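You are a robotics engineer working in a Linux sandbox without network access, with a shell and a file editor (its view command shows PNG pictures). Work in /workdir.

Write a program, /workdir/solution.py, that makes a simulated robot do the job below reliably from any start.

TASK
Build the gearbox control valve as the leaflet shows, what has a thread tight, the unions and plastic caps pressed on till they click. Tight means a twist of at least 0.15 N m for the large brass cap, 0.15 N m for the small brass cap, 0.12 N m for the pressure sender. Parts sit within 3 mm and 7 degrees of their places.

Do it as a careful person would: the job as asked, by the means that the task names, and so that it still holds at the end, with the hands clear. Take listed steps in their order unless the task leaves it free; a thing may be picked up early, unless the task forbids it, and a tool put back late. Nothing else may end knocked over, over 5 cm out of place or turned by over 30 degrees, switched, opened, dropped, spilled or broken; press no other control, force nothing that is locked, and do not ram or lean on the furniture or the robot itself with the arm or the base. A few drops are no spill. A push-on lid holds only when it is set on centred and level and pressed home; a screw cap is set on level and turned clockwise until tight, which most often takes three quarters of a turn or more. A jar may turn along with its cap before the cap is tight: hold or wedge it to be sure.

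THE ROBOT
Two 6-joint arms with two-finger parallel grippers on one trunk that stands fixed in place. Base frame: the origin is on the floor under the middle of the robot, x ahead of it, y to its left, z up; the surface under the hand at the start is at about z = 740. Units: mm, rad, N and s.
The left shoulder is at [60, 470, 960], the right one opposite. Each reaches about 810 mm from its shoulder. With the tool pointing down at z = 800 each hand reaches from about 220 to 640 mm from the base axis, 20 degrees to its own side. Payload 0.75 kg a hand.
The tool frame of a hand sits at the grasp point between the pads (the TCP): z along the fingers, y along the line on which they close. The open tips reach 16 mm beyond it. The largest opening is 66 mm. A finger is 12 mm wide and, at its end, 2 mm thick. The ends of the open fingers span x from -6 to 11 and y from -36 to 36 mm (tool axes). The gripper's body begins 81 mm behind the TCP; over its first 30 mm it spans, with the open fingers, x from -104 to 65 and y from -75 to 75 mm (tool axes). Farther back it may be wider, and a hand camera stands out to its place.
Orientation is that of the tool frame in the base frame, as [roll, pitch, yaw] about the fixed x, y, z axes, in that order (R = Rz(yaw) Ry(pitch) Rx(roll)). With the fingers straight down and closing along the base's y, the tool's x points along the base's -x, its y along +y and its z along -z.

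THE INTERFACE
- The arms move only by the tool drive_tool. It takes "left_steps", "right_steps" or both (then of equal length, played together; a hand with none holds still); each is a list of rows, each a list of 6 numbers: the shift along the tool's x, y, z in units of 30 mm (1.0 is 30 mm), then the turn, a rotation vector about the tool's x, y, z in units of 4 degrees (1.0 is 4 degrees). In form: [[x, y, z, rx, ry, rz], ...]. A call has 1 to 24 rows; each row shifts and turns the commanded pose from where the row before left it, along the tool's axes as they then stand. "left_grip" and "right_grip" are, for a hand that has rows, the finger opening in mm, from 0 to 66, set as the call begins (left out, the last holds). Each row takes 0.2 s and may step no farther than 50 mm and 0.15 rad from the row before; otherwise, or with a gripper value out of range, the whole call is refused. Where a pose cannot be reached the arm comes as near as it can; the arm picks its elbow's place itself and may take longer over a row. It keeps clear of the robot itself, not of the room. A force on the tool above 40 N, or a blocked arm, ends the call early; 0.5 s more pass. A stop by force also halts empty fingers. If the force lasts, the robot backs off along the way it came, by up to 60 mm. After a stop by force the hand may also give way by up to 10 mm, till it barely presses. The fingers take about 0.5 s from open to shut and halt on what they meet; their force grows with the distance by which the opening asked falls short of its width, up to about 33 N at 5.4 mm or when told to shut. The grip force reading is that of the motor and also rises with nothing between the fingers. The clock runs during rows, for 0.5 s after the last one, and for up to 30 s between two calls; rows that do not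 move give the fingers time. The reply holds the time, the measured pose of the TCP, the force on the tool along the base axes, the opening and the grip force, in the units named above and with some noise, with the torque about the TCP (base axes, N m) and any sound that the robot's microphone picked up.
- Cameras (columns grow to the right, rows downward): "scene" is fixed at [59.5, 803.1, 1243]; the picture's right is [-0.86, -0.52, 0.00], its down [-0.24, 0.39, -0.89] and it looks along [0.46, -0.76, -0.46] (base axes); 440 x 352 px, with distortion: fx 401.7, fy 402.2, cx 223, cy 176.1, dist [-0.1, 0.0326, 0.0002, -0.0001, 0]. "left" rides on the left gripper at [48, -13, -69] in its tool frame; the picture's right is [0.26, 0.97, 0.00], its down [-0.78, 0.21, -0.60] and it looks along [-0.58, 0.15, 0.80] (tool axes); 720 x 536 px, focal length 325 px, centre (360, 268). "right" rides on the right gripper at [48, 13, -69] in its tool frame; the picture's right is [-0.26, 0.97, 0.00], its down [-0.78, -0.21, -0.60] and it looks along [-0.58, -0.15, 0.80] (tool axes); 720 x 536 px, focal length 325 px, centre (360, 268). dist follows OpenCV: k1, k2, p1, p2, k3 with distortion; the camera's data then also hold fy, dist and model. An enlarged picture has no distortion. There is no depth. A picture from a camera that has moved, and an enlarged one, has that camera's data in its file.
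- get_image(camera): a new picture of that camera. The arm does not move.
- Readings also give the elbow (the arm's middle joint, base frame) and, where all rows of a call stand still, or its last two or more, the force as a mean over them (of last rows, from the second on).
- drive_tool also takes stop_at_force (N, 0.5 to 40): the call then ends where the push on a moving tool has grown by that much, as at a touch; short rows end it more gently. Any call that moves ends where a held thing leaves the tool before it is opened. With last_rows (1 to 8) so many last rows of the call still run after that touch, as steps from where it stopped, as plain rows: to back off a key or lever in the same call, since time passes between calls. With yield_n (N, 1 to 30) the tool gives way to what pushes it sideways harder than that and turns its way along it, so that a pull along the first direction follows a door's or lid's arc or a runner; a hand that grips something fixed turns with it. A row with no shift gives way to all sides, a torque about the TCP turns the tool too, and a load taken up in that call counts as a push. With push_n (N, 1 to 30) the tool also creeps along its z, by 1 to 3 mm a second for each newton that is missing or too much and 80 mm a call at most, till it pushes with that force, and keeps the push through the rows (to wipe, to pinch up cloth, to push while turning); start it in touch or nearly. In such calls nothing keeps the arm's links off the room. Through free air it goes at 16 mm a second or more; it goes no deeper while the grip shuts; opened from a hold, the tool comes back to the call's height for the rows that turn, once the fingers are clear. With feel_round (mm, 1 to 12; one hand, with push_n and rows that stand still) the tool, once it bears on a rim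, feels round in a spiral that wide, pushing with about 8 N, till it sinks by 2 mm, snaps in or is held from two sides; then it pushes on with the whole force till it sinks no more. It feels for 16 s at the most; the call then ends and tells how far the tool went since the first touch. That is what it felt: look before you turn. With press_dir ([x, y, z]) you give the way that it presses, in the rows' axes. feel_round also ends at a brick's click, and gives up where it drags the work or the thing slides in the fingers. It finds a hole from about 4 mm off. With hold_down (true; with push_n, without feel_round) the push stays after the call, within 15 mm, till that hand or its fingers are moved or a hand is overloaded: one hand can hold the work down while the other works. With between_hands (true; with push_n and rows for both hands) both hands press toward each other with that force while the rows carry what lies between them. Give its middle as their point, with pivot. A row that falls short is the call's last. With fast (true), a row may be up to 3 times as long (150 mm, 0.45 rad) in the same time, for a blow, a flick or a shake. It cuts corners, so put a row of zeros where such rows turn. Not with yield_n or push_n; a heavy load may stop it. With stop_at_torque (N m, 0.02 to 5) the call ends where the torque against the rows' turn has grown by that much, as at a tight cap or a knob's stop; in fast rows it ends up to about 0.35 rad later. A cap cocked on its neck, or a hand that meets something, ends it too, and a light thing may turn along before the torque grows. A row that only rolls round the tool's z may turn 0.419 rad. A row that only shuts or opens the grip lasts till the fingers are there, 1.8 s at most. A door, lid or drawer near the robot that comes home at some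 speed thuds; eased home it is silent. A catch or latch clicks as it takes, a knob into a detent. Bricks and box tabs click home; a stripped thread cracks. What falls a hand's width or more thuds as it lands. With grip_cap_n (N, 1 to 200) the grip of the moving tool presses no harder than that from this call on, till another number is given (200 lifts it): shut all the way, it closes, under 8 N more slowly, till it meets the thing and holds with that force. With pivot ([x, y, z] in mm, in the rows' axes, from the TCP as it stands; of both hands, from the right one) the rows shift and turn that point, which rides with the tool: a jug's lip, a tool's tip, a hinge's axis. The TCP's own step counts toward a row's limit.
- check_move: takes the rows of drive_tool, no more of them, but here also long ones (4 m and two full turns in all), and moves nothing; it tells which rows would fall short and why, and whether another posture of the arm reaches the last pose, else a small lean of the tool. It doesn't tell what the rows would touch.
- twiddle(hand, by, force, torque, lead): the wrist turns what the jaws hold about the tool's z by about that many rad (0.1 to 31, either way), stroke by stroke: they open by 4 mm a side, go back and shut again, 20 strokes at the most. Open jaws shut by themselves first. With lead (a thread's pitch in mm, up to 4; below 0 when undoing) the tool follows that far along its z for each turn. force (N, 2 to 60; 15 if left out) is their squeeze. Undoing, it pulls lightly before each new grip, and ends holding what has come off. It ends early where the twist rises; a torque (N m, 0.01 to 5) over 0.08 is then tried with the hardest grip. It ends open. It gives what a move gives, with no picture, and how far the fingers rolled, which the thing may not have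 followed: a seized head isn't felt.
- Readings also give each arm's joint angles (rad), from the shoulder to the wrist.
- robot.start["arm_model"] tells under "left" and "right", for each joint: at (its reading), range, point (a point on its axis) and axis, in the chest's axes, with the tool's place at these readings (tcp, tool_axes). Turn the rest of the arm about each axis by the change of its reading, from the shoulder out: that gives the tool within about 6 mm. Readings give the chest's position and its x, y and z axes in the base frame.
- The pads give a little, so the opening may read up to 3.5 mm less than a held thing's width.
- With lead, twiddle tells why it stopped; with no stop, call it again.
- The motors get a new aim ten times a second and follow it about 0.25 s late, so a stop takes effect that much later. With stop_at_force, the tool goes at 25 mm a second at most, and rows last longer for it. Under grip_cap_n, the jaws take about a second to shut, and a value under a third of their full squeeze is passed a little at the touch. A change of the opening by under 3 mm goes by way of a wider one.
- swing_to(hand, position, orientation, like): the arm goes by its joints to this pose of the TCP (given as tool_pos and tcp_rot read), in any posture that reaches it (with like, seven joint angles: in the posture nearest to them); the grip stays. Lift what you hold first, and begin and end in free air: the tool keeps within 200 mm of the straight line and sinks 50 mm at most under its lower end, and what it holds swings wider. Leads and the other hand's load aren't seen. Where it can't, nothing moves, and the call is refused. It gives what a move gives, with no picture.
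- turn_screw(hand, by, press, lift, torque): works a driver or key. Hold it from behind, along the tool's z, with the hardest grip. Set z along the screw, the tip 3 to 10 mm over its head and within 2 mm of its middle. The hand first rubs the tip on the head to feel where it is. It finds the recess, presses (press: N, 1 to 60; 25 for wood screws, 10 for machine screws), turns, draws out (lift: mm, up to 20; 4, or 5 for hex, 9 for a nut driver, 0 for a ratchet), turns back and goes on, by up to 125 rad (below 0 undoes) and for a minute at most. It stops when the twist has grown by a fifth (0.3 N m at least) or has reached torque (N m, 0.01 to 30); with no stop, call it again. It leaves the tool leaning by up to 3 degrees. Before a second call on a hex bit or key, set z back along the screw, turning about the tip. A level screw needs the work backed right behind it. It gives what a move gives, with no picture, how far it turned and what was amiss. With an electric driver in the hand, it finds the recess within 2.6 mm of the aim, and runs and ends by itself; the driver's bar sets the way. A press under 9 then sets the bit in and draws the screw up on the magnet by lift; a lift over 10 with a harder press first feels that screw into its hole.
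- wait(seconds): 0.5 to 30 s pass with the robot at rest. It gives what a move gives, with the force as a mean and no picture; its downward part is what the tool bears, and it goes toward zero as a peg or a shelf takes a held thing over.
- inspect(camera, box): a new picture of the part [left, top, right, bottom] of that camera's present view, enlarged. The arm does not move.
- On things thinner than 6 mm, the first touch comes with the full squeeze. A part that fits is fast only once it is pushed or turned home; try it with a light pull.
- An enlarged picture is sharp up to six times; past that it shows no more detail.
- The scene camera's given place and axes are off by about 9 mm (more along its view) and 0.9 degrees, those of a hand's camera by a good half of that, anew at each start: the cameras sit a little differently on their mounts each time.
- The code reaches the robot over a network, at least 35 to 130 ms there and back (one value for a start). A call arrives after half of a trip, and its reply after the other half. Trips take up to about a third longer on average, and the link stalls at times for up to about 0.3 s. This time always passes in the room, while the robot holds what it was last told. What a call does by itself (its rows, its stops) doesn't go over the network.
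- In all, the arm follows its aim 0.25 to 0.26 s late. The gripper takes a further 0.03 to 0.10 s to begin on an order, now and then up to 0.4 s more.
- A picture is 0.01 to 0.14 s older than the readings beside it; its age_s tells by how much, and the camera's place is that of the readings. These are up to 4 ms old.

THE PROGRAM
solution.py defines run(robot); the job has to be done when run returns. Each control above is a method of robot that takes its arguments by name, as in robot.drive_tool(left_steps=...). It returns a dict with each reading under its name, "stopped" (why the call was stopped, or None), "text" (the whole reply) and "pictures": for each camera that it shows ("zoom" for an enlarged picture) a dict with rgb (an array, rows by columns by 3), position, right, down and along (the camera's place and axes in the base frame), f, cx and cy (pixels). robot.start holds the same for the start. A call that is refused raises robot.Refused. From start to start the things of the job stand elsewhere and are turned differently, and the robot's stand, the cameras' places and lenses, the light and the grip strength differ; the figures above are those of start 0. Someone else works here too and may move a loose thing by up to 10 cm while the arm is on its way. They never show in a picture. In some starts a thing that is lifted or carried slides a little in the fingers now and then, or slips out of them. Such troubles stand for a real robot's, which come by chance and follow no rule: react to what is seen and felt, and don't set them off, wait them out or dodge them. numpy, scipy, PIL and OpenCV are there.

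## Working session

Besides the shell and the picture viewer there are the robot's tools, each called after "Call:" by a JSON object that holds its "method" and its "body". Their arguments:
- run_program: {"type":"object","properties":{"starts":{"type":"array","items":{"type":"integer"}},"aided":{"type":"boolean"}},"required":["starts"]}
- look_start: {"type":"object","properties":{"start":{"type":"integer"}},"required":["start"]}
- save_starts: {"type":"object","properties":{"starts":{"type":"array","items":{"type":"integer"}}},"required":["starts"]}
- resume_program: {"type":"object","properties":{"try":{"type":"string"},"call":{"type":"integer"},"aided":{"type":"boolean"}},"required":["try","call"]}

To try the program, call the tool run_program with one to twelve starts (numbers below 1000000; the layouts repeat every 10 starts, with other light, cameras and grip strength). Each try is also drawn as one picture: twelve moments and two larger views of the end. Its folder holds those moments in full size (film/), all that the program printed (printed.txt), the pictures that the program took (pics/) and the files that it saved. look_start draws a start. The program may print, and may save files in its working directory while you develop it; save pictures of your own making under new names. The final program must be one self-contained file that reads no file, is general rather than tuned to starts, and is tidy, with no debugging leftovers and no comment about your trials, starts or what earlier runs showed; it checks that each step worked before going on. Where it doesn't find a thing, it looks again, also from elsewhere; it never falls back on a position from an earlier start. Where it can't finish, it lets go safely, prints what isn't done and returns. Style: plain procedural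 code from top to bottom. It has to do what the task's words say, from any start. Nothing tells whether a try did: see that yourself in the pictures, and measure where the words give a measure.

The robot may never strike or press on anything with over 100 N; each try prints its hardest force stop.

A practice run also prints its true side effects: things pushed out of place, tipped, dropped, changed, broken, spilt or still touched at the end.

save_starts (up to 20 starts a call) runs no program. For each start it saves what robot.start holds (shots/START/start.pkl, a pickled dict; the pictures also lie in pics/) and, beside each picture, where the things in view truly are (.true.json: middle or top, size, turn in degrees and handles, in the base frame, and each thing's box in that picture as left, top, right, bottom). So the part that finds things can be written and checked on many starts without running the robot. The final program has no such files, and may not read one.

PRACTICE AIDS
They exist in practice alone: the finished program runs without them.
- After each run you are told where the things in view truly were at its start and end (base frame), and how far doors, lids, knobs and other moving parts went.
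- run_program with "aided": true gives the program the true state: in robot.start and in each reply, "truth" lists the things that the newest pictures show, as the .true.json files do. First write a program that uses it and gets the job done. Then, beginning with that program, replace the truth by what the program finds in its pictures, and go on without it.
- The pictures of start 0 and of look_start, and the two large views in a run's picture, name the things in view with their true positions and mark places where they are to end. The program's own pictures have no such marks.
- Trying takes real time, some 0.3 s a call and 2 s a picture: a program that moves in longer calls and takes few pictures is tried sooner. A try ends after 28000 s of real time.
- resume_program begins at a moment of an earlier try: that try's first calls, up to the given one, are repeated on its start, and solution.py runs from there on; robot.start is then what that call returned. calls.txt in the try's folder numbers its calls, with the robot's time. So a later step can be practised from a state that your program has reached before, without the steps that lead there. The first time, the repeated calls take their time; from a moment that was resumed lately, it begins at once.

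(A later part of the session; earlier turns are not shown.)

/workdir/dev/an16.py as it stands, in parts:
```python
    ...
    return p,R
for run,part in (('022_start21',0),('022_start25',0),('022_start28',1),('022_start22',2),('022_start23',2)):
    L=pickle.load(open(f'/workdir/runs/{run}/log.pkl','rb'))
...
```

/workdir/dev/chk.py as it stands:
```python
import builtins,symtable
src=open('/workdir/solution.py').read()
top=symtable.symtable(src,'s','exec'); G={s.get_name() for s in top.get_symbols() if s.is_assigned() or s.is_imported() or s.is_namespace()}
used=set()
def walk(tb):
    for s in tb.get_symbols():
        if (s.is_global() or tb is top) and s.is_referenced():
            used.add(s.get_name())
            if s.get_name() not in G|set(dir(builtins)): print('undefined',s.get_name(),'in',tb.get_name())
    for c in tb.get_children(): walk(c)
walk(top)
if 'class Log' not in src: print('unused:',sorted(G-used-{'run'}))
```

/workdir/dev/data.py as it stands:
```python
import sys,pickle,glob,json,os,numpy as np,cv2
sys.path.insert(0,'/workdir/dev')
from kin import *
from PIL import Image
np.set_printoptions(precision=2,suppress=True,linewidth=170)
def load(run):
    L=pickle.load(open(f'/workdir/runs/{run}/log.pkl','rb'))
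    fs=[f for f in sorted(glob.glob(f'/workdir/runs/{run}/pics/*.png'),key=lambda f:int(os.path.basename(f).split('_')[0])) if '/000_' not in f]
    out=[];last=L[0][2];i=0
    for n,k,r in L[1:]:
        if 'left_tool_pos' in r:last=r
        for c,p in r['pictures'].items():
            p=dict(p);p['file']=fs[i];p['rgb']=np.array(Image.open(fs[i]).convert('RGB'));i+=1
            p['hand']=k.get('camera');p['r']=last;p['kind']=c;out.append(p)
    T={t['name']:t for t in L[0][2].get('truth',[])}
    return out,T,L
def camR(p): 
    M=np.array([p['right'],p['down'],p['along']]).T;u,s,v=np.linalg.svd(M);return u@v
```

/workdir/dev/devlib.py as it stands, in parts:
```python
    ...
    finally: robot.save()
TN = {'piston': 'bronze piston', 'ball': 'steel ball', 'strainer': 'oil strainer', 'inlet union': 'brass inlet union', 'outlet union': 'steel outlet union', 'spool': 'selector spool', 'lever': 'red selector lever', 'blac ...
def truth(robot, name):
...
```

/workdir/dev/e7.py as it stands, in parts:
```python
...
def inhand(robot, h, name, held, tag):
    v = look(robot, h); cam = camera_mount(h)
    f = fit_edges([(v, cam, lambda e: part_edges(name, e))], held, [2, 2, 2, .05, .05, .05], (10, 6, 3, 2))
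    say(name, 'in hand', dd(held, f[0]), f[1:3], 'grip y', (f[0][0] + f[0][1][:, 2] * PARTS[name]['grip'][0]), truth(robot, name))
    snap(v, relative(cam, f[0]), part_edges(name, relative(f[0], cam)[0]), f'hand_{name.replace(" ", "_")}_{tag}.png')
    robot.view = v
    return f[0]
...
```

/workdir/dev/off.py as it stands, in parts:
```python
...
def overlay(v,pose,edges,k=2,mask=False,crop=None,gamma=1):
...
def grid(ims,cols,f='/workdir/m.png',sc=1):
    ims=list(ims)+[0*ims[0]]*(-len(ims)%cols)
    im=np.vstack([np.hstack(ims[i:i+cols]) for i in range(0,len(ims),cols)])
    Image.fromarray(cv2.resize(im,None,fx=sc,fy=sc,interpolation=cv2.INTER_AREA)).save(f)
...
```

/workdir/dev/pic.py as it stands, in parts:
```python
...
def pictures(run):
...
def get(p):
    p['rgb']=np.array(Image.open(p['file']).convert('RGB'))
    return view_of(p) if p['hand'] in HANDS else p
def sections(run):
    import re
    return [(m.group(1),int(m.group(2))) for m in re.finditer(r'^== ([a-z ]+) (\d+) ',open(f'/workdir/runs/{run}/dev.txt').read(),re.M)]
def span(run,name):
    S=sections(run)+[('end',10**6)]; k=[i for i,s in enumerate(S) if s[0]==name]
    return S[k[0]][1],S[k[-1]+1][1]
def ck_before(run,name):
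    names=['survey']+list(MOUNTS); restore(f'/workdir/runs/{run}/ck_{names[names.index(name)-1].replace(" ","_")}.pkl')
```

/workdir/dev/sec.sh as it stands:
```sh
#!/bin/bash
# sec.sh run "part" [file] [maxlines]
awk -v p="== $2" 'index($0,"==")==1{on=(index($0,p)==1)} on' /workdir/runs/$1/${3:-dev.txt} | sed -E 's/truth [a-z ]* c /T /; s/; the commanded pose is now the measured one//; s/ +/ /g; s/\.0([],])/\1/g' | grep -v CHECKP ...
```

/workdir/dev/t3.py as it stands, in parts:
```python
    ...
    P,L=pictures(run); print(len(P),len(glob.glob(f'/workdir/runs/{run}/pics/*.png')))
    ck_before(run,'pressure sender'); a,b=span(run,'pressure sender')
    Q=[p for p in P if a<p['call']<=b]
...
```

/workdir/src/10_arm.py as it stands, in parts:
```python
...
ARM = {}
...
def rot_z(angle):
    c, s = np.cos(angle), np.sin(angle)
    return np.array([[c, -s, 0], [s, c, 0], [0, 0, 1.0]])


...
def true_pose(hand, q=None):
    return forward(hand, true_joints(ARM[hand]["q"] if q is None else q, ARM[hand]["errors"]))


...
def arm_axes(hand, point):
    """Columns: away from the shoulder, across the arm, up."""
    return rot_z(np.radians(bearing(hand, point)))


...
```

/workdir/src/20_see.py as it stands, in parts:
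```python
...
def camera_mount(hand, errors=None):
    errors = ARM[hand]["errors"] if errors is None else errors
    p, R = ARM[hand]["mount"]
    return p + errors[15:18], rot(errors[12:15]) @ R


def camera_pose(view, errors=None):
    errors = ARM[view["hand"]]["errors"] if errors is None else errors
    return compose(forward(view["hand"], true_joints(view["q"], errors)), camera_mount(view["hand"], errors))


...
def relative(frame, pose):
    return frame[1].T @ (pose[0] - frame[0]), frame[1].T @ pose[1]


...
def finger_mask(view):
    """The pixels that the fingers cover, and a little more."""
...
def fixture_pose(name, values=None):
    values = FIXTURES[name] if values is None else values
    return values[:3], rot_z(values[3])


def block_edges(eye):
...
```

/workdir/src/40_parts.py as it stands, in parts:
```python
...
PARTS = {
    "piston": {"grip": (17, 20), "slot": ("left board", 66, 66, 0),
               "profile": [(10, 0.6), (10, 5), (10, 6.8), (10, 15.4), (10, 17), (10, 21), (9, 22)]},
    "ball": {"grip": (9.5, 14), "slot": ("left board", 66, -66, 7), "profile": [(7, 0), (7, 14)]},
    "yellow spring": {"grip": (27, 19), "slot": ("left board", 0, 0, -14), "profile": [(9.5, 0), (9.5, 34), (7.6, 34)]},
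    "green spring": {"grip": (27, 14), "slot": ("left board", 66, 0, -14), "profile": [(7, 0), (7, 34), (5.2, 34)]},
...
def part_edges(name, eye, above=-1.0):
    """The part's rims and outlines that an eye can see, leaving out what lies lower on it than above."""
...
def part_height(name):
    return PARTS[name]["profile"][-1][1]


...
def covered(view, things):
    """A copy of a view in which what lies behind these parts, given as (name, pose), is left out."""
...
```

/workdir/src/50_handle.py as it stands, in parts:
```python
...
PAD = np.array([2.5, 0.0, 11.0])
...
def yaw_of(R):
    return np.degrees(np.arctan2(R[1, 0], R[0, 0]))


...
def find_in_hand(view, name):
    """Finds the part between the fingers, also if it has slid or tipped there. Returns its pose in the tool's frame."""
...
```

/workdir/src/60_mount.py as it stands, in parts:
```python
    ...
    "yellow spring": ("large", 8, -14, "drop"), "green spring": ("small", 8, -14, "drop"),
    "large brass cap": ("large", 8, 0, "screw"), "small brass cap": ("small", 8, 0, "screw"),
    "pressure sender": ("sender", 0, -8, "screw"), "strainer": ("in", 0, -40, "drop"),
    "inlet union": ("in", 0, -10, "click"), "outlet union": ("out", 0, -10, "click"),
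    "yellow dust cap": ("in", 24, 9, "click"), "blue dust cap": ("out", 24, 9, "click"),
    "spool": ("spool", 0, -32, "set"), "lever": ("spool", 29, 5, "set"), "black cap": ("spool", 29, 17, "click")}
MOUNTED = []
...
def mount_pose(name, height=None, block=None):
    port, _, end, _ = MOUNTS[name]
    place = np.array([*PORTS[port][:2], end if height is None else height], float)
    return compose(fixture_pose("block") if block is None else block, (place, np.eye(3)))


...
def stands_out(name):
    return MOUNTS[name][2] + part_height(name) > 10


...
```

View /workdir/m.png

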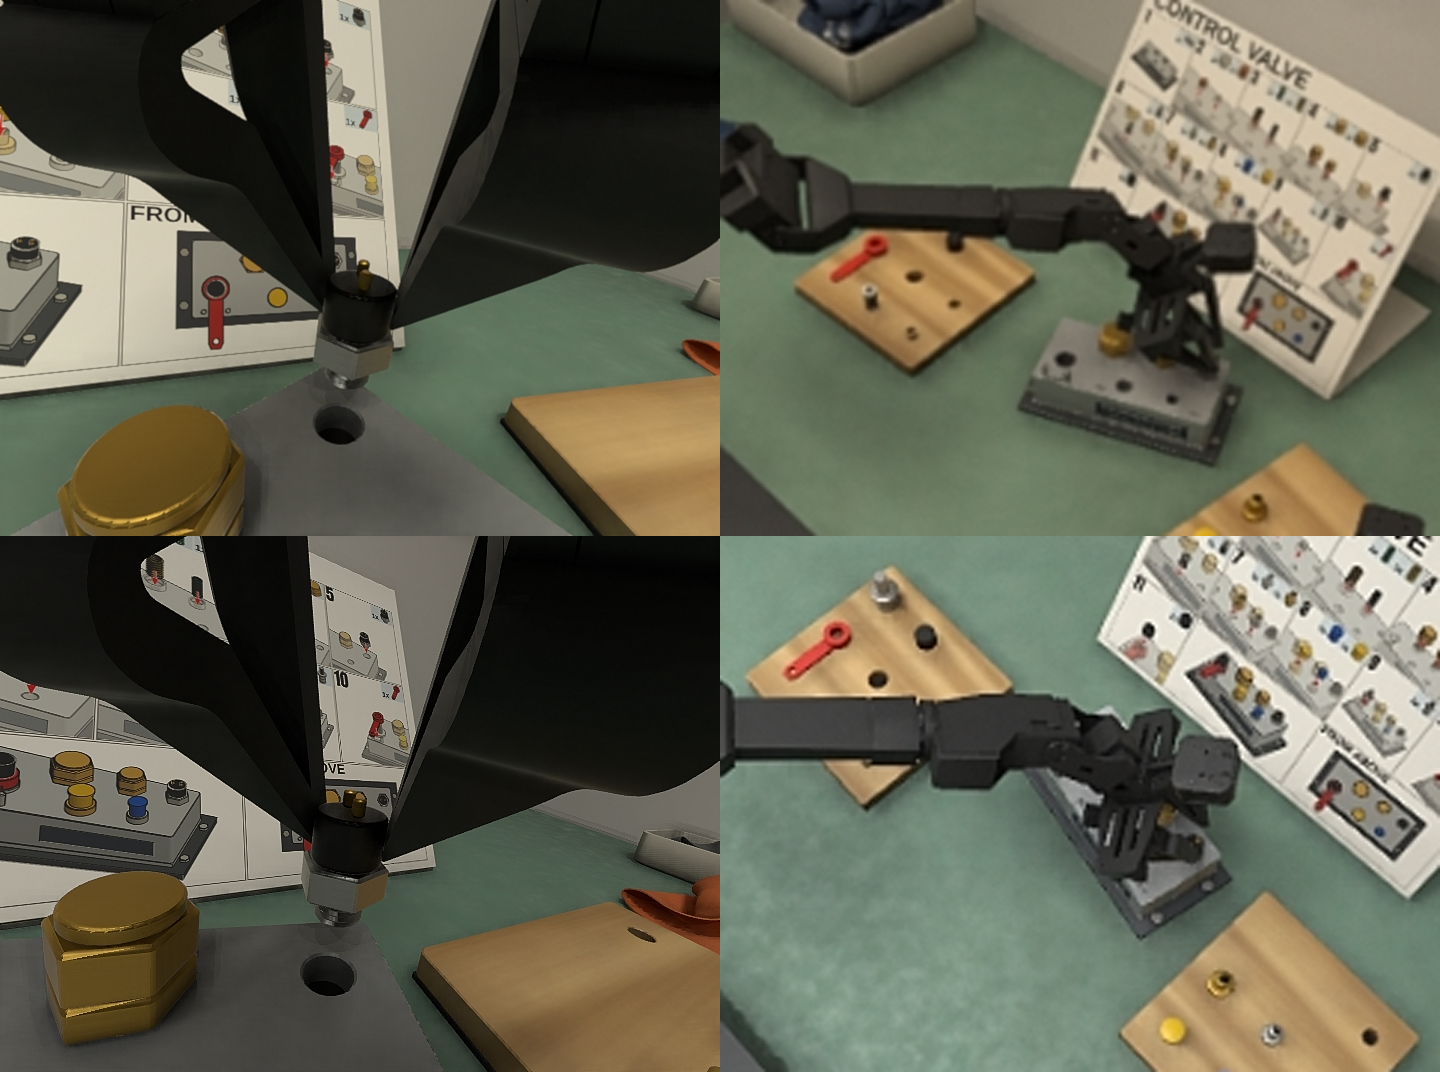

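```bash
cd /workdir && for s in 20 21 22 23 24 25 26 27 28 29; do echo -n "$s: "; awk '/^==/{on=($0~/union|dust|black/); if(on) printf " |%s:",$2} on&&/heard|snap|pop/&&/call/{n=gsub(/snap/,"");m=gsub(/pop/,""); for(i=0;i<n;i++)printf " S"; for(i=0;i<m;i++) printf " POP"} on&&/ enter /{printf " e"} on&&/pressed/{printf " p"} on&&/TROUBLE/{printf " !"}' runs/022_start$s/dev.txt; echo; done; dev/sec.sh 022_start24 "blue dust" trace.txt 200 | tail -n +34 | grep -v -E "in hand|block seen|carried" | cut -c1-150 | head -48
```

```text
20:  |inlet: e S p |outlet: e S p |yellow: e S p |blue: e S POP p p p ! |black: ! |black: !
21:  |inlet: e e S p |outlet: ! |outlet: ! |yellow: ! |yellow: e S p |blue: e p p p ! |black: ! |black: !
22:  |inlet: e S p |outlet: e S p |yellow: ! |yellow: e S p |blue: e S p |black: ! |black: !
23:  |inlet: e S p |outlet: e S p |yellow: POP e S p S POP p p ! |blue: POP e S p S p |black: e S p
24:  |inlet: e S p |outlet: e S p |yellow: e S p |blue: e S POP p p p ! |black: e S p
25:  |inlet: e S p |outlet: e S p |yellow: e S p |blue: ! |blue: e S POP p p p ! |black: e S p
26:  |inlet: e S p |outlet: e S p |yellow: e S p |blue: ! |blue: e S p |black: e S p
27:  |inlet: e S p |outlet: e S p |yellow: e S p |blue: POP S e POP S p S |black: e S p
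28:  |inlet: e S p |outlet: ! |yellow: e S p |blue: e p p p ! |black: e S p
29:  |inlet: e S p |outlet: e S p |yellow: e S POP p p p ! |blue: e S p |black: e S p
 lower [-0.57 0.33 -0.74] -1.1 1.4 [ -2. 39. -11. 1. 4. -5.]
 sink [-0.31 -0.45 2.36] push 0.1 1.9 [ 1. -9. 1. -6. 2. 4.] [-0.25 0.13 -0.05]
 sink [-0.64 -0.15 -0.59] push 1.1 1.2 [ 1. -7. -3. -3. 1. 2.] [-0. 0.2 -0.01]
 sunk [-0.64 -0.15 -4.59] way 11 [0.2 0. ]
 sink [-0.07 0.02 5.51] push 0.1 1.6 [ 1. -8. -1. -3. 3. 2.] [ 0.05 0.24 -0.02]
 sink [ 0.81 -0.01 5.09] push 1.1 2.3 [ 1. -11. -2. -3. -3. 2.] [-0.08 0.07 -0.03]
 sink [-0.27 -0.08 1.25] push 2.4 0.8 [ 1. -9. -5. -3. -4. 0.] [0.18 0.4 0.05]
 sink [-0.01 -0.03 -1.55] push 2.0 1.9 [ 1. -5. -9. -3. 1. 0.] [0.29 0.54 0.05]
 sunk [ -0.65 -0.19 -12.55] way 11 [ 0.54 -0.29]
 enter 0 from [-0.17 0.33 -0.74] to [ -0.65 -0.19 -12.55] 11
 seat 1.5 0.66 at end 0.66 T [536, 55, 814] inblock [ 51.9 -25.4] z [805, 823] yaw -49.0 tilt 0
 lower [ 0.74 0.42 10.43] 2.9 0.8 [-2. -8. -3. -0. -1. 2.]
 lower [0.74 0.43 8.37] 2.3 0.7 [ 1. -9. -3. -1. -1. 4.]
 lower [0.75 0.46 5.66] 2.0 -0.0 [ 2. -7. -5. -1. 0. 5.]
 lower [0.55 0.04 3.29] 2.4 -0.2 [ 2. -5. -8. -1. 3. 4.]
 lower [1.79 0.01 2.81] 7.6 1.6 [ 1. -7. -8. -0. -1. 4.]
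 call 972 drive_tool ['heard: snap']
 lower [ 1.87 -0.29 1.68] 8.8 2.2 [ 1. -9. -8. -2. -2. 4.]
 lower [ 1.74 -0.3 1.73] 7.2 2.9 [ 1. -9. -12. 0. 4. 2.]
 sink [0.89 0.09 7.79] push 0.1 3.2 [ 1. -9. -1. -1. -1. 5.] [-0.37 -0.44 -0.19]
 sink [1.04 0.07 7.73] push 1.1 7.0 [ 0. -11. -3. -2. -4. 5.] [-0.38 -0.46 -0.19]
 sink [0.99 0.14 7.63] push 2.4 8.8 [ 1. -14. -4. -2. -7. 5.] [-0.37 -0.45 -0.19]
 sink [0.66 0.08 7.73] push 4.0 6.9 [ 1. -18. -7. -4. -7. 5.] [-0.37 -0.3 -0.16]
 sink [0.61 0.16 7.63] push 6.0 9.1 [ 1. -23. -9. -4. -12. 5.] [-0.36 -0.29 -0.15]
 call 979 drive_tool ['heard: pop']
 sink [-0.41 -0. 7.65] push 8.5 11.9 [ 1. -27. -21. -4. -3. 5.] [-0.06 0.08 -0.15]
 sink [-0.53 -0.2 7.46] push 11.6 15.6 [ 1. -37. -18. -5. -15. 5.] [-0.06 0.13 -0.15]
 sink [-0.67 -0.12 7.37] push 12.0 17.2 [ 1. -38. -19. -5. -15. 5.] [-0.03 0.17 -0.15]
 sink [-0.73 -0.18 7.42] push 12.0 17.1 [ 1. -39. -18. -5. -15. 4.] [-0.04 0.16 -0.15]
 pressed [-0.73 -0.18 1.42] [ 5.2 -4.2 17.1] ['snap', 'pop']
 lower [ 0.69 -0.37 9.37] 1.9 -1.4 [-1. -5. -3. -0. -1. 1.]
 lower [ 0.66 -0.51 8.96] 3.0 0.8 [-1. -7. -5. 0. 3. 1.]
 lower [0.58 0.95 6.4 ] 1.9 0.2 [-2. -6. -7. 1. 4. 0.]
 lower [0.64 0.89 4.19] 3.0 0.1 [ 2. -6. -7. -0. 4. 4.]
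 lower [0.92 0.48 2.92] 3.6 1.0 [ 2. -7. -7. -1. 3. 5.]
 lower [1.7 0.39 2.65] 4.4 2.6 [ 2. -8. -10. -0. 4. 4.]
 sink [1.64 0.25 7.66] push 0.1 2.8 [ 1. -8. 3. -1. -10. 5.] [-0.38 -0.46 -0.18]
 sink [1.16 0.15 7.69] push 1.1 3.6 [ 1. -11. -2. -2. -5. 2.] [-0.32 -0.33 -0.07]
 sink [1.44 0.2 7.51] push 2.4 6.5 [ 1. -14. -3. -1. -10. 2.] [-0.35 -0.4 -0.08]
 sink [1.28 0.22 7.39] push 4.0 9.0 [ 1. -18. -6. -2. -11. 2.] [-0.32 -0.37 -0.08]
 sink [1.42 0.26 7.17] push 6.0 13.8 [ 1. -23. -8. -2. -18. 2.] [-0.37 -0.44 -0.08]
 sink [0.72 0.06 7.46] push 8.5 11.7 [ 0. -29. -14. -2. -15. 1.] [-0.26 -0.27 -0.01]
 sink [-0.12 0.17 7.53] push 11.6 17.3 [ 0. -37. -20. -3. -16. -0.] [-0.11 -0.07 0.04]
 sink [-0.32 0.09 7.47] push 15.6 19.1 [ 0. -46. -25. -3. -22. -1.] [-0.05 -0.03 0.05]
MOVED call 1000 steel outlet union [536, 55, 802] -47.0 0 -> [535, 55, 802] -46.0 5
 sink [-1.43 0.24 7.31] push 18.0 23.6 [ 0. -55. -23. -3. -26. -0.] [0.07 0.09 0.04]
 sink [-1.42 0.24 7.4 ] push 18.0 22.9 [ 0. -53. -28. -3. -21. 1.] [ 0.09 0.07 -0.03]
 pressed [-1.42 0.24 1.4 ] [ 7.4 -6.9 22.9] ['snap', 'pop']
```

```bash
cd /workdir && for s in 20 21 22 23 24 25 26 27 28 29; do echo -n "$s: "; awk '/^==/{on=($0~/sender|strainer|union|dust|black|lever|spool/); if(on) printf " |%s:",substr($2,1,3)} on&&/block seen/{printf " %s/%s", $(NF-2),$(NF-1)}' runs/022_start$s/dev.txt | sed 's/ 0\./ ./g' | cut -c1-420; echo; done | head -8
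cat > dev/t4.py <<'EOF'
from pic import *
ims=[]
for run,name,k in (('022_start20','pressure sender',-2),('022_start20','lever',2),('022_start20','black cap',2),('022_start25','blue dust cap',2)):
    P,L=pictures(run); ck_before(run,name); a,b=span(run,name)
    l=[p for p in P if a<p['call']<=b and p['kind']=='left']
    v=get(l[k]); block=fixture_pose('block'); cam=camera_pose(v)
    free=covered(v,[(n,mount_pose(n)) for n in MOUNTED if stands_out(n)])
    ims.append(overlay(free,relative(cam,block),block_edges(relative(block,cam)[0]),k=1,mask=True,gamma=.7)[::-1,::-1])
grid(ims,2)
EOF
cd dev && python3 t4.py
```

```text
20:  |pre: .73/36 1.0/28 |str: .95/182 .94/180 .96/170 |inl: .94/181 .98/152 |out: .92/84 .94/84 |yel: .99/133 1.0/129 |blu: .98/53 1.0/96 |spo: .78/40 .81/54 1.0/36 |lev: .29/10 |lev: 1.0/17 |bla: 1.0/21 |bla: 1.0/22

21:  |pre: .88/44 |str: .95/174 .95/181 .94/176 .96/175 |inl: .95/176 .95/180 .98/158 |out: |out: |yel: |yel: .98/156 .98/156 |blu: .99/143 .94/129 |spo: .82/32 .97/37 |lev: 1.0/15 |lev: 1.0/16 |bla: 1.0/21 |bla: 1.0/22

22:  |pre: .89/54 |str: .87/155 .94/165 |inl: .92/163 .99/154 |out: .98/159 1.0/135 |yel: |yel: .99/120 .98/126 |blu: .99/135 .99/134 |spo: .84/32 1.0/44 |lev: 1.0/21 |lev: 1.0/21 |bla: 1.0/18 |bla: 1.0/20

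23:  |pre: .96/50 |str: .91/112 .92/142 |inl: .9/160 .95/131 |out: .94/76 .93/54 |yel: .95/73 .93/117 |blu: .94/48 .94/63 |spo: .84/65 .88/71 .88/80 |lev: 1.0/24 |lev: .96/27 |bla: .95/52 .91/85
```

View /workdir/m.png

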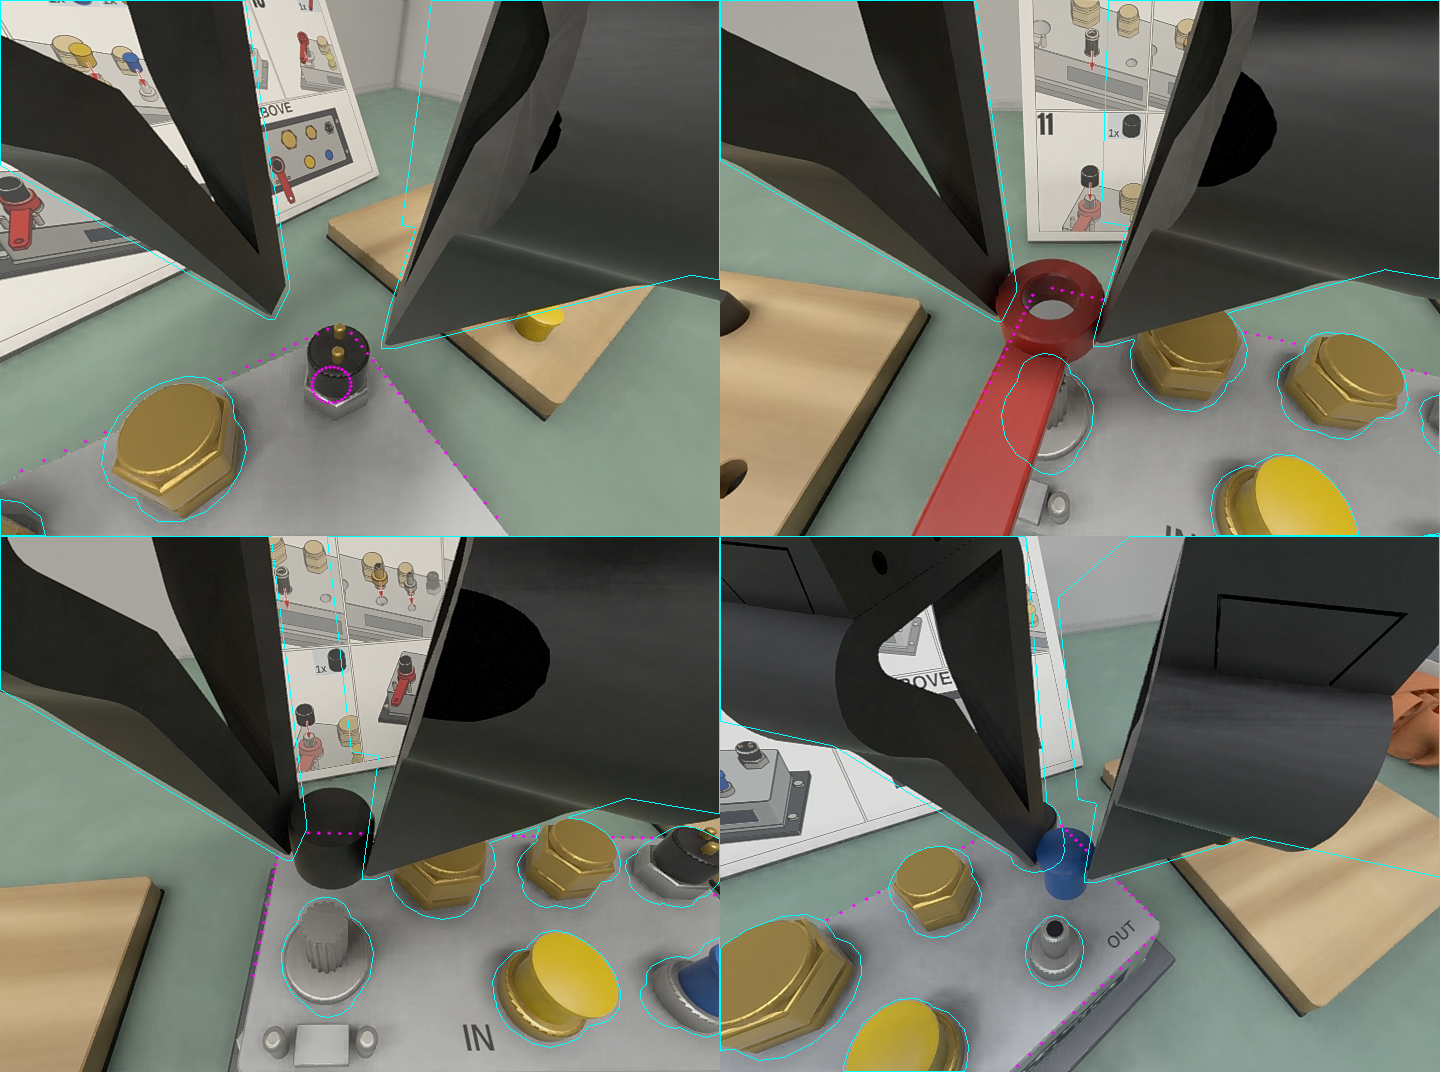

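```bash
cd /workdir && cat > dev/an18.py <<'EOF'
import re,sys,glob,numpy as np
np.set_printoptions(precision=1,suppress=True,linewidth=250)
run=sys.argv[1]
for part in "piston,ball,yellow spring,green spring,large brass,small brass,pressure,strainer,inlet,outlet,yellow dust,blue dust,spool,lever,black".split(','):
    rows=[];att=[];seat=[]
    for f in sorted(glob.glob(f'/workdir/runs/{run}_start*/dev.txt')):
        for s in [s for s in open(f).read().split('\n== ') if s.startswith(part)]:
            e=re.findall(r'enter (\d+) from \[([^\]]*)\] to \[([^\]]*)\]',s)
            if not e: continue
            att.append(len(e))
            if 'does not go in' not in s: rows.append(np.array((e[-1][1]+' '+e[-1][2]).split(),float))
            seat+=['%s/%s'%(a,b[1:]) for a,b in re.findall(r'seat (\S+) (\S+)',s)]
    r=np.array(rows); print(f'{part:14}',''.join(map(str,att)),'from',r[:,:2].mean(0),r[:,:2].std(0),'to',r[:,3:].mean(0),r[:,3:].std(0),' '.join(seat).replace('.0/','/'))
EOF
python3 dev/an18.py 022; grep -h -B1 "TROUBLE the .* is not where" runs/022_*/dev.txt | grep " seen \[" | grep -v block | cut -c1-130
```

```text
piston         1111111111 from [-0.1  0.2] [0.7 0.6] to [ 0.5  0.2 -7.8] [0.3 0.3 1.3] 24.5/.6 24.5/.61 24.5/.59 24.5/.62 24.5/.52 25/.65 24.5/.58 23/.46 23/.45 25/.54
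ball           1111111111 from [0.2 0.1] [0.6 0.5] to [ 0.  -0.2 -2.3] [0.7 0.6 1.3] 28.5/.75 28.5/.65 28/.66 28.5/.69 29.5/.54 28.5/.78 30.5/.57 30/.38 30/.42 28/.46
yellow spring  1111111111 from [0.2 0.2] [0.4 0.6] to [ -0.    0.1 -17.6] [0.5 0.3 1. ] 0/.62 1/.66 0/.65 0.5/.62 0.5/.59 1/.63 0.5/.6 0/.52 0.5/.6 0/.54
green spring   11111191171 from [0.4 0. ] [1.2 0.5] to [  1.7   0.2 -18.2] [1.4 0.4 1.3] 1.5/.45 2/.47 1/.42 2.5/.48 1/.43 1/.39 1/.47 0.5/.46 0/.35 -0.5/.49
large brass    1111111123 from [ 0.5 -0.2] [0.8 0.5] to [ 0.5  0.1 -1.5] [0.2 0.1 0.2] 1.5/.48 1.5/.38 2/.45 1.5/.6 0/.43 0/.4 1.5/.53 1/.43 1.5/.47
small brass    111913333313 from [ 0.6 -0.1] [0.8 0.2] to [ 1.2  0.  -2.1] [0.8 0.2 0.2] -0.5/.46 1/.38 -0.5/.36 1.5/.4 1/.5 -0.5/.38 0/.34 1/.48 1/.44 1.5/.36
pressure       1111113133 from [1.5 0. ] [1.6 0.5] to [ 1.6  0.2 -1.9] [0.8 0.3 0.5] 
strainer       2311211111 from [0.3 0. ] [0.8 0.4] to [  1.7   0.4 -14.7] [0.5 0.1 1.1] 11.5/.56 11.5/.57 11/.6 11/.58 11.5/.58 10/.58 11.5/.55 12.5/.48 12/.44 11.5/.58
inlet          1211111111 from [ 0. -0.] [0.5 0.4] to [ 0.7  0.2 -5.8] [1.1 0.2 0.4] 2.5/.63 2/.67 2/.63 2.5/.66 2.5/.68 1.5/.66 2/.63 2.5/.59 2.5/.61 2/.59
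outlet         11111111 from [ 0.2 -0. ] [0.6 0.5] to [ 0.2  0.1 -6.2] [0.9 0.3 0.8] 2/.54 2/.53 2/.49 2/.51 1.5/.5 2/.41 2/.39 2.5/.46
yellow dust    1111111111 from [-0.3 -0. ] [0.6 0.3] to [ -0.8  -0.  -11.2] [1.1 0.2 0.8] 3/.61 3.5/.67 3/.64 3.5/.65 3/.67 3/.63 3.5/.58 3/.57 3/.63 3/.63
blue dust      1111111111 from [ 0.1 -0.2] [0.4 0.5] to [ -0.4  -0.1 -11.2] [1.  0.2 1. ] 3.5/.64 -7/.3 2.5/.61 3.5/.63 1.5/.66 2/.61 2/.64 2/.58 -6.5/.57 2.5/.61
spool          2112113111 from [0.7 0.4] [1.2 0.4] to [  1.    0.3 -31.2] [0.7 0.3 3.4] -0.5/.48 0.5/.43 1.5/.42 0.5/.31 0/.37 1.5/.41 0/.39 0.5/.37 1/.42 0/.35
lever          111 from [-0.8 -0.1] [0.3 0.2] to [ -0.4   0.2 -24.6] [0.2 0.1 0.1] -0.5/.51 -1.5/.47 0.5/.53
black          1111111 from [ 0.  -0.2] [0.5 0.5] to [-0.5 -0.1 -7.2] [0.4 0.2 0.5] 1.5/.56 0.5/.63 2/.57 1.5/.57 2/.62 2/.59 1.5/.58
```

```bash
cd /workdir && cat > dev/ds.py <<'EOF'
# dataset of in-hand pictures with the place at which the part really went in
from pic import *
import off,re
off.say=lambda *a:None
out=[]
for run in [os.path.basename(f) for f in sorted(glob.glob('/workdir/runs/022_*'))]:
    P,L=pictures(run); txt=open(f'/workdir/runs/{run}/dev.txt').read(); S=sections(run)+[('end',10**6)]
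    for k,s in enumerate(txt.split('\n== ')[1:]):
        name=S[k][0]; e=re.findall(r'enter (\d+) from \[([^\]]*)\] to \[([^\]]*)\]',s)
        if not e or 'does not go in' in s or (run[-2:]=='29' and 'sender' in name): continue
        ck_before(run,name)
        l=[p for p in P if S[k][1]<p['call']<=S[k+1][1] and p['kind']=='left']
        p=l[1+len(e)]; v=get(p); tool=true_pose('left')
        R=tool[1].T@rot_z(np.radians(yaw_of(tool[1])+180)); 
        if name=='lever': R=tool[1].T@fixture_pose('block')[1]
        if name=='pressure sender': R=tool[1].T@rot_z(np.radians(p['truth']['pressure sender']['yaw']))
        ARM['left']['held']=(PAD-R[:,2]*PARTS[name]['grip'][0],R)
        try: held=find_in_hand(v,name); held=find_in_hand(v,name)
        except Trouble as x: print(run,name,x); continue
        to=np.array(e[-1][2].split(),float); A=tool[1].T@arm_axes('left',tool[0])
        cam=camera_mount('left'); los=held[0]+held[1][:,2]*part_height(name)/2-cam[0]; los/=np.linalg.norm(los)
        true=held[0]-los*to[0]/(los@A[:,0]),held[1]
        out.append(dict(run=run,name=name,file=p['file'],view={k:v[k] for k in ('hand','q','width','f','centre')},cam=cam,held=held,true=true,to=to,A=A,lean=np.degrees(np.arccos(-tool[1][2,2])),mount=ARM['left']['mount'],errors=ARM['left']['errors'].copy()))
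pickle.dump(out,open('/workdir/dev/inhand.pkl','wb'))
EOF
cat > dev/dsl.py <<'EOF'
from pic import *
import off
D=pickle.load(open('/workdir/dev/inhand.pkl','rb'))
def dview(d):
    ARM.setdefault('left',{}).update(mount=d['mount'],errors=d['errors'],q=d['view']['q'],width=d['view']['width'])
    if 'v' not in d:
        rgb=np.array(Image.open(d['file']).convert('RGB')).astype(np.float32); v=dict(d['view'],rgb=rgb,smooth=cv2.GaussianBlur(rgb,(0,0),0.8)); v['hidden']=finger_mask(v); d['v']=v
    return d['v']
EOF
cat > dev/t5.py <<'EOF'
from dsl import *
ims=[]
for name in ('green spring','strainer','small brass cap','pressure sender','spool'):
    ds=sorted([d for d in D if d['name']==name],key=lambda d:d['lean'])
    print(name,[(round(d['lean']),d['to'][0].round(1)) for d in ds].__repr__().replace('np.float64',''))
    for d in (ds[2],ds[-2]):
        v=dview(d); ims.append(overlay(v,relative(d['cam'],d['true']),part_edges(name,relative(d['true'],d['cam'])[0]),k=2 if name=='spool' else 3,crop=400,gamma=.7)[::-1,::-1])
grid(ims[0::2]+ims[1::2],5)
EOF
cd dev && python3 ds.py && python3 t5.py
```

```text
green spring [(8, (0.9)), (10, (1.0)), (10, (0.6)), (12, (1.3)), (14, (0.8)), (21, (1.8)), (26, (1.8)), (26, (1.5)), (34, (1.4)), (36, (5.7))]
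strainer [(7, (2.5)), (7, (1.5)), (8, (1.0)), (8, (1.5)), (8, (1.1)), (9, (2.0)), (10, (2.4)), (12, (1.1)), (18, (1.9)), (19, (1.6))]
small brass cap [(9, (0.8)), (9, (0.7)), (10, (-0.7)), (12, (1.1)), (15, (0.8)), (23, (1.9)), (26, (2.1)), (28, (2.0)), (36, (1.9)), (39, (0.5)), (39, (1.9))]
pressure sender [(14, (1.0)), (14, (1.2)), (16, (1.3)), (20, (1.2)), (21, (1.1)), (34, (1.8)), (36, (1.7)), (40, (0.8)), (40, (3.0))]
spool [(5, (0.3)), (6, (0.9)), (7, (2.2)), (7, (0.2)), (7, (0.2)), (8, (2.0)), (8, (1.2)), (8, (1.3)), (11, (1.4)), (15, (0.4))]
```

View /workdir/m.png

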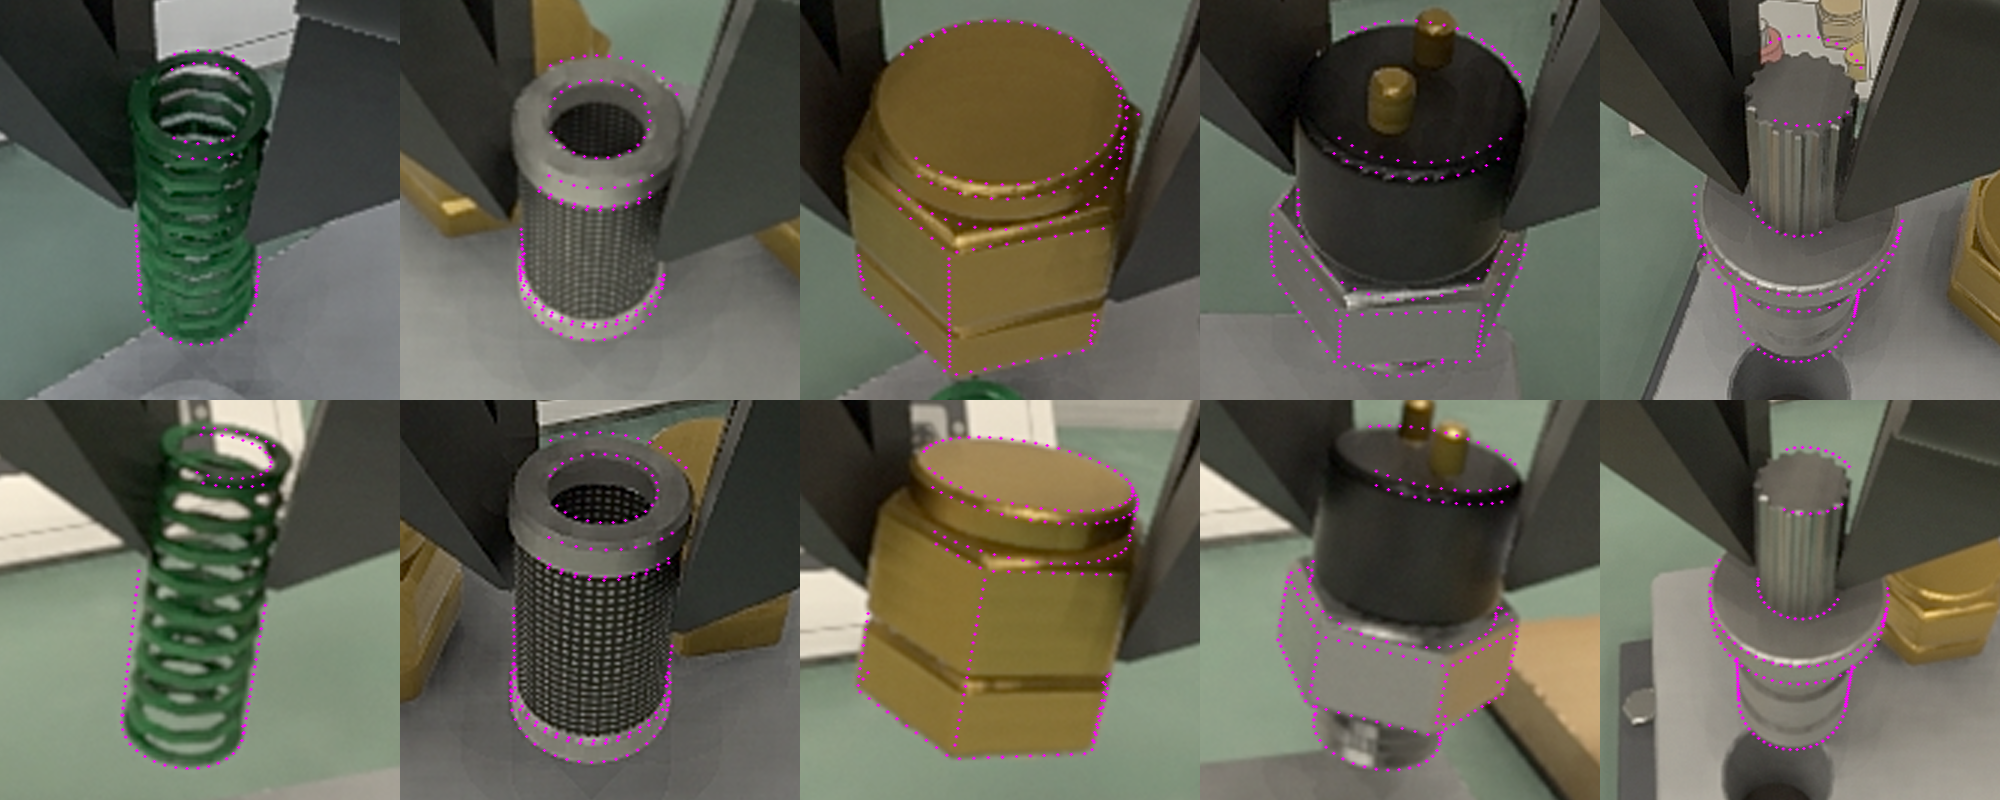

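```bash
cd /workdir && ls && wc -l src/*.py dev/devlib.py dev/e13.py && cat build.sh
```

```text
__pycache__
build.sh
dev
m.png
m2.png
m_scene.png
mont.py
pics
runs
shots
solution.py
src
src_old1
src_old2
start0
tab.py
  341 src/10_arm.py
  360 src/20_see.py
   71 src/30_survey.py
  102 src/40_parts.py
  161 src/50_handle.py
  248 src/60_mount.py
   75 dev/devlib.py
   43 dev/e13.py
 1401 total
#!/bin/bash
# build.sh [experiment]   (lines ending in #DEV are dropped from the final program)
cd /workdir
if [ -z "$1" ]; then cat src/*.py | grep -v '#DEV$' > solution.py; else cat src/[1-8]*.py dev/devlib.py dev/$1.py > solution.py; fi
python3 -m py_compile solution.py && wc -l solution.py
python3 dev/chk.py
```

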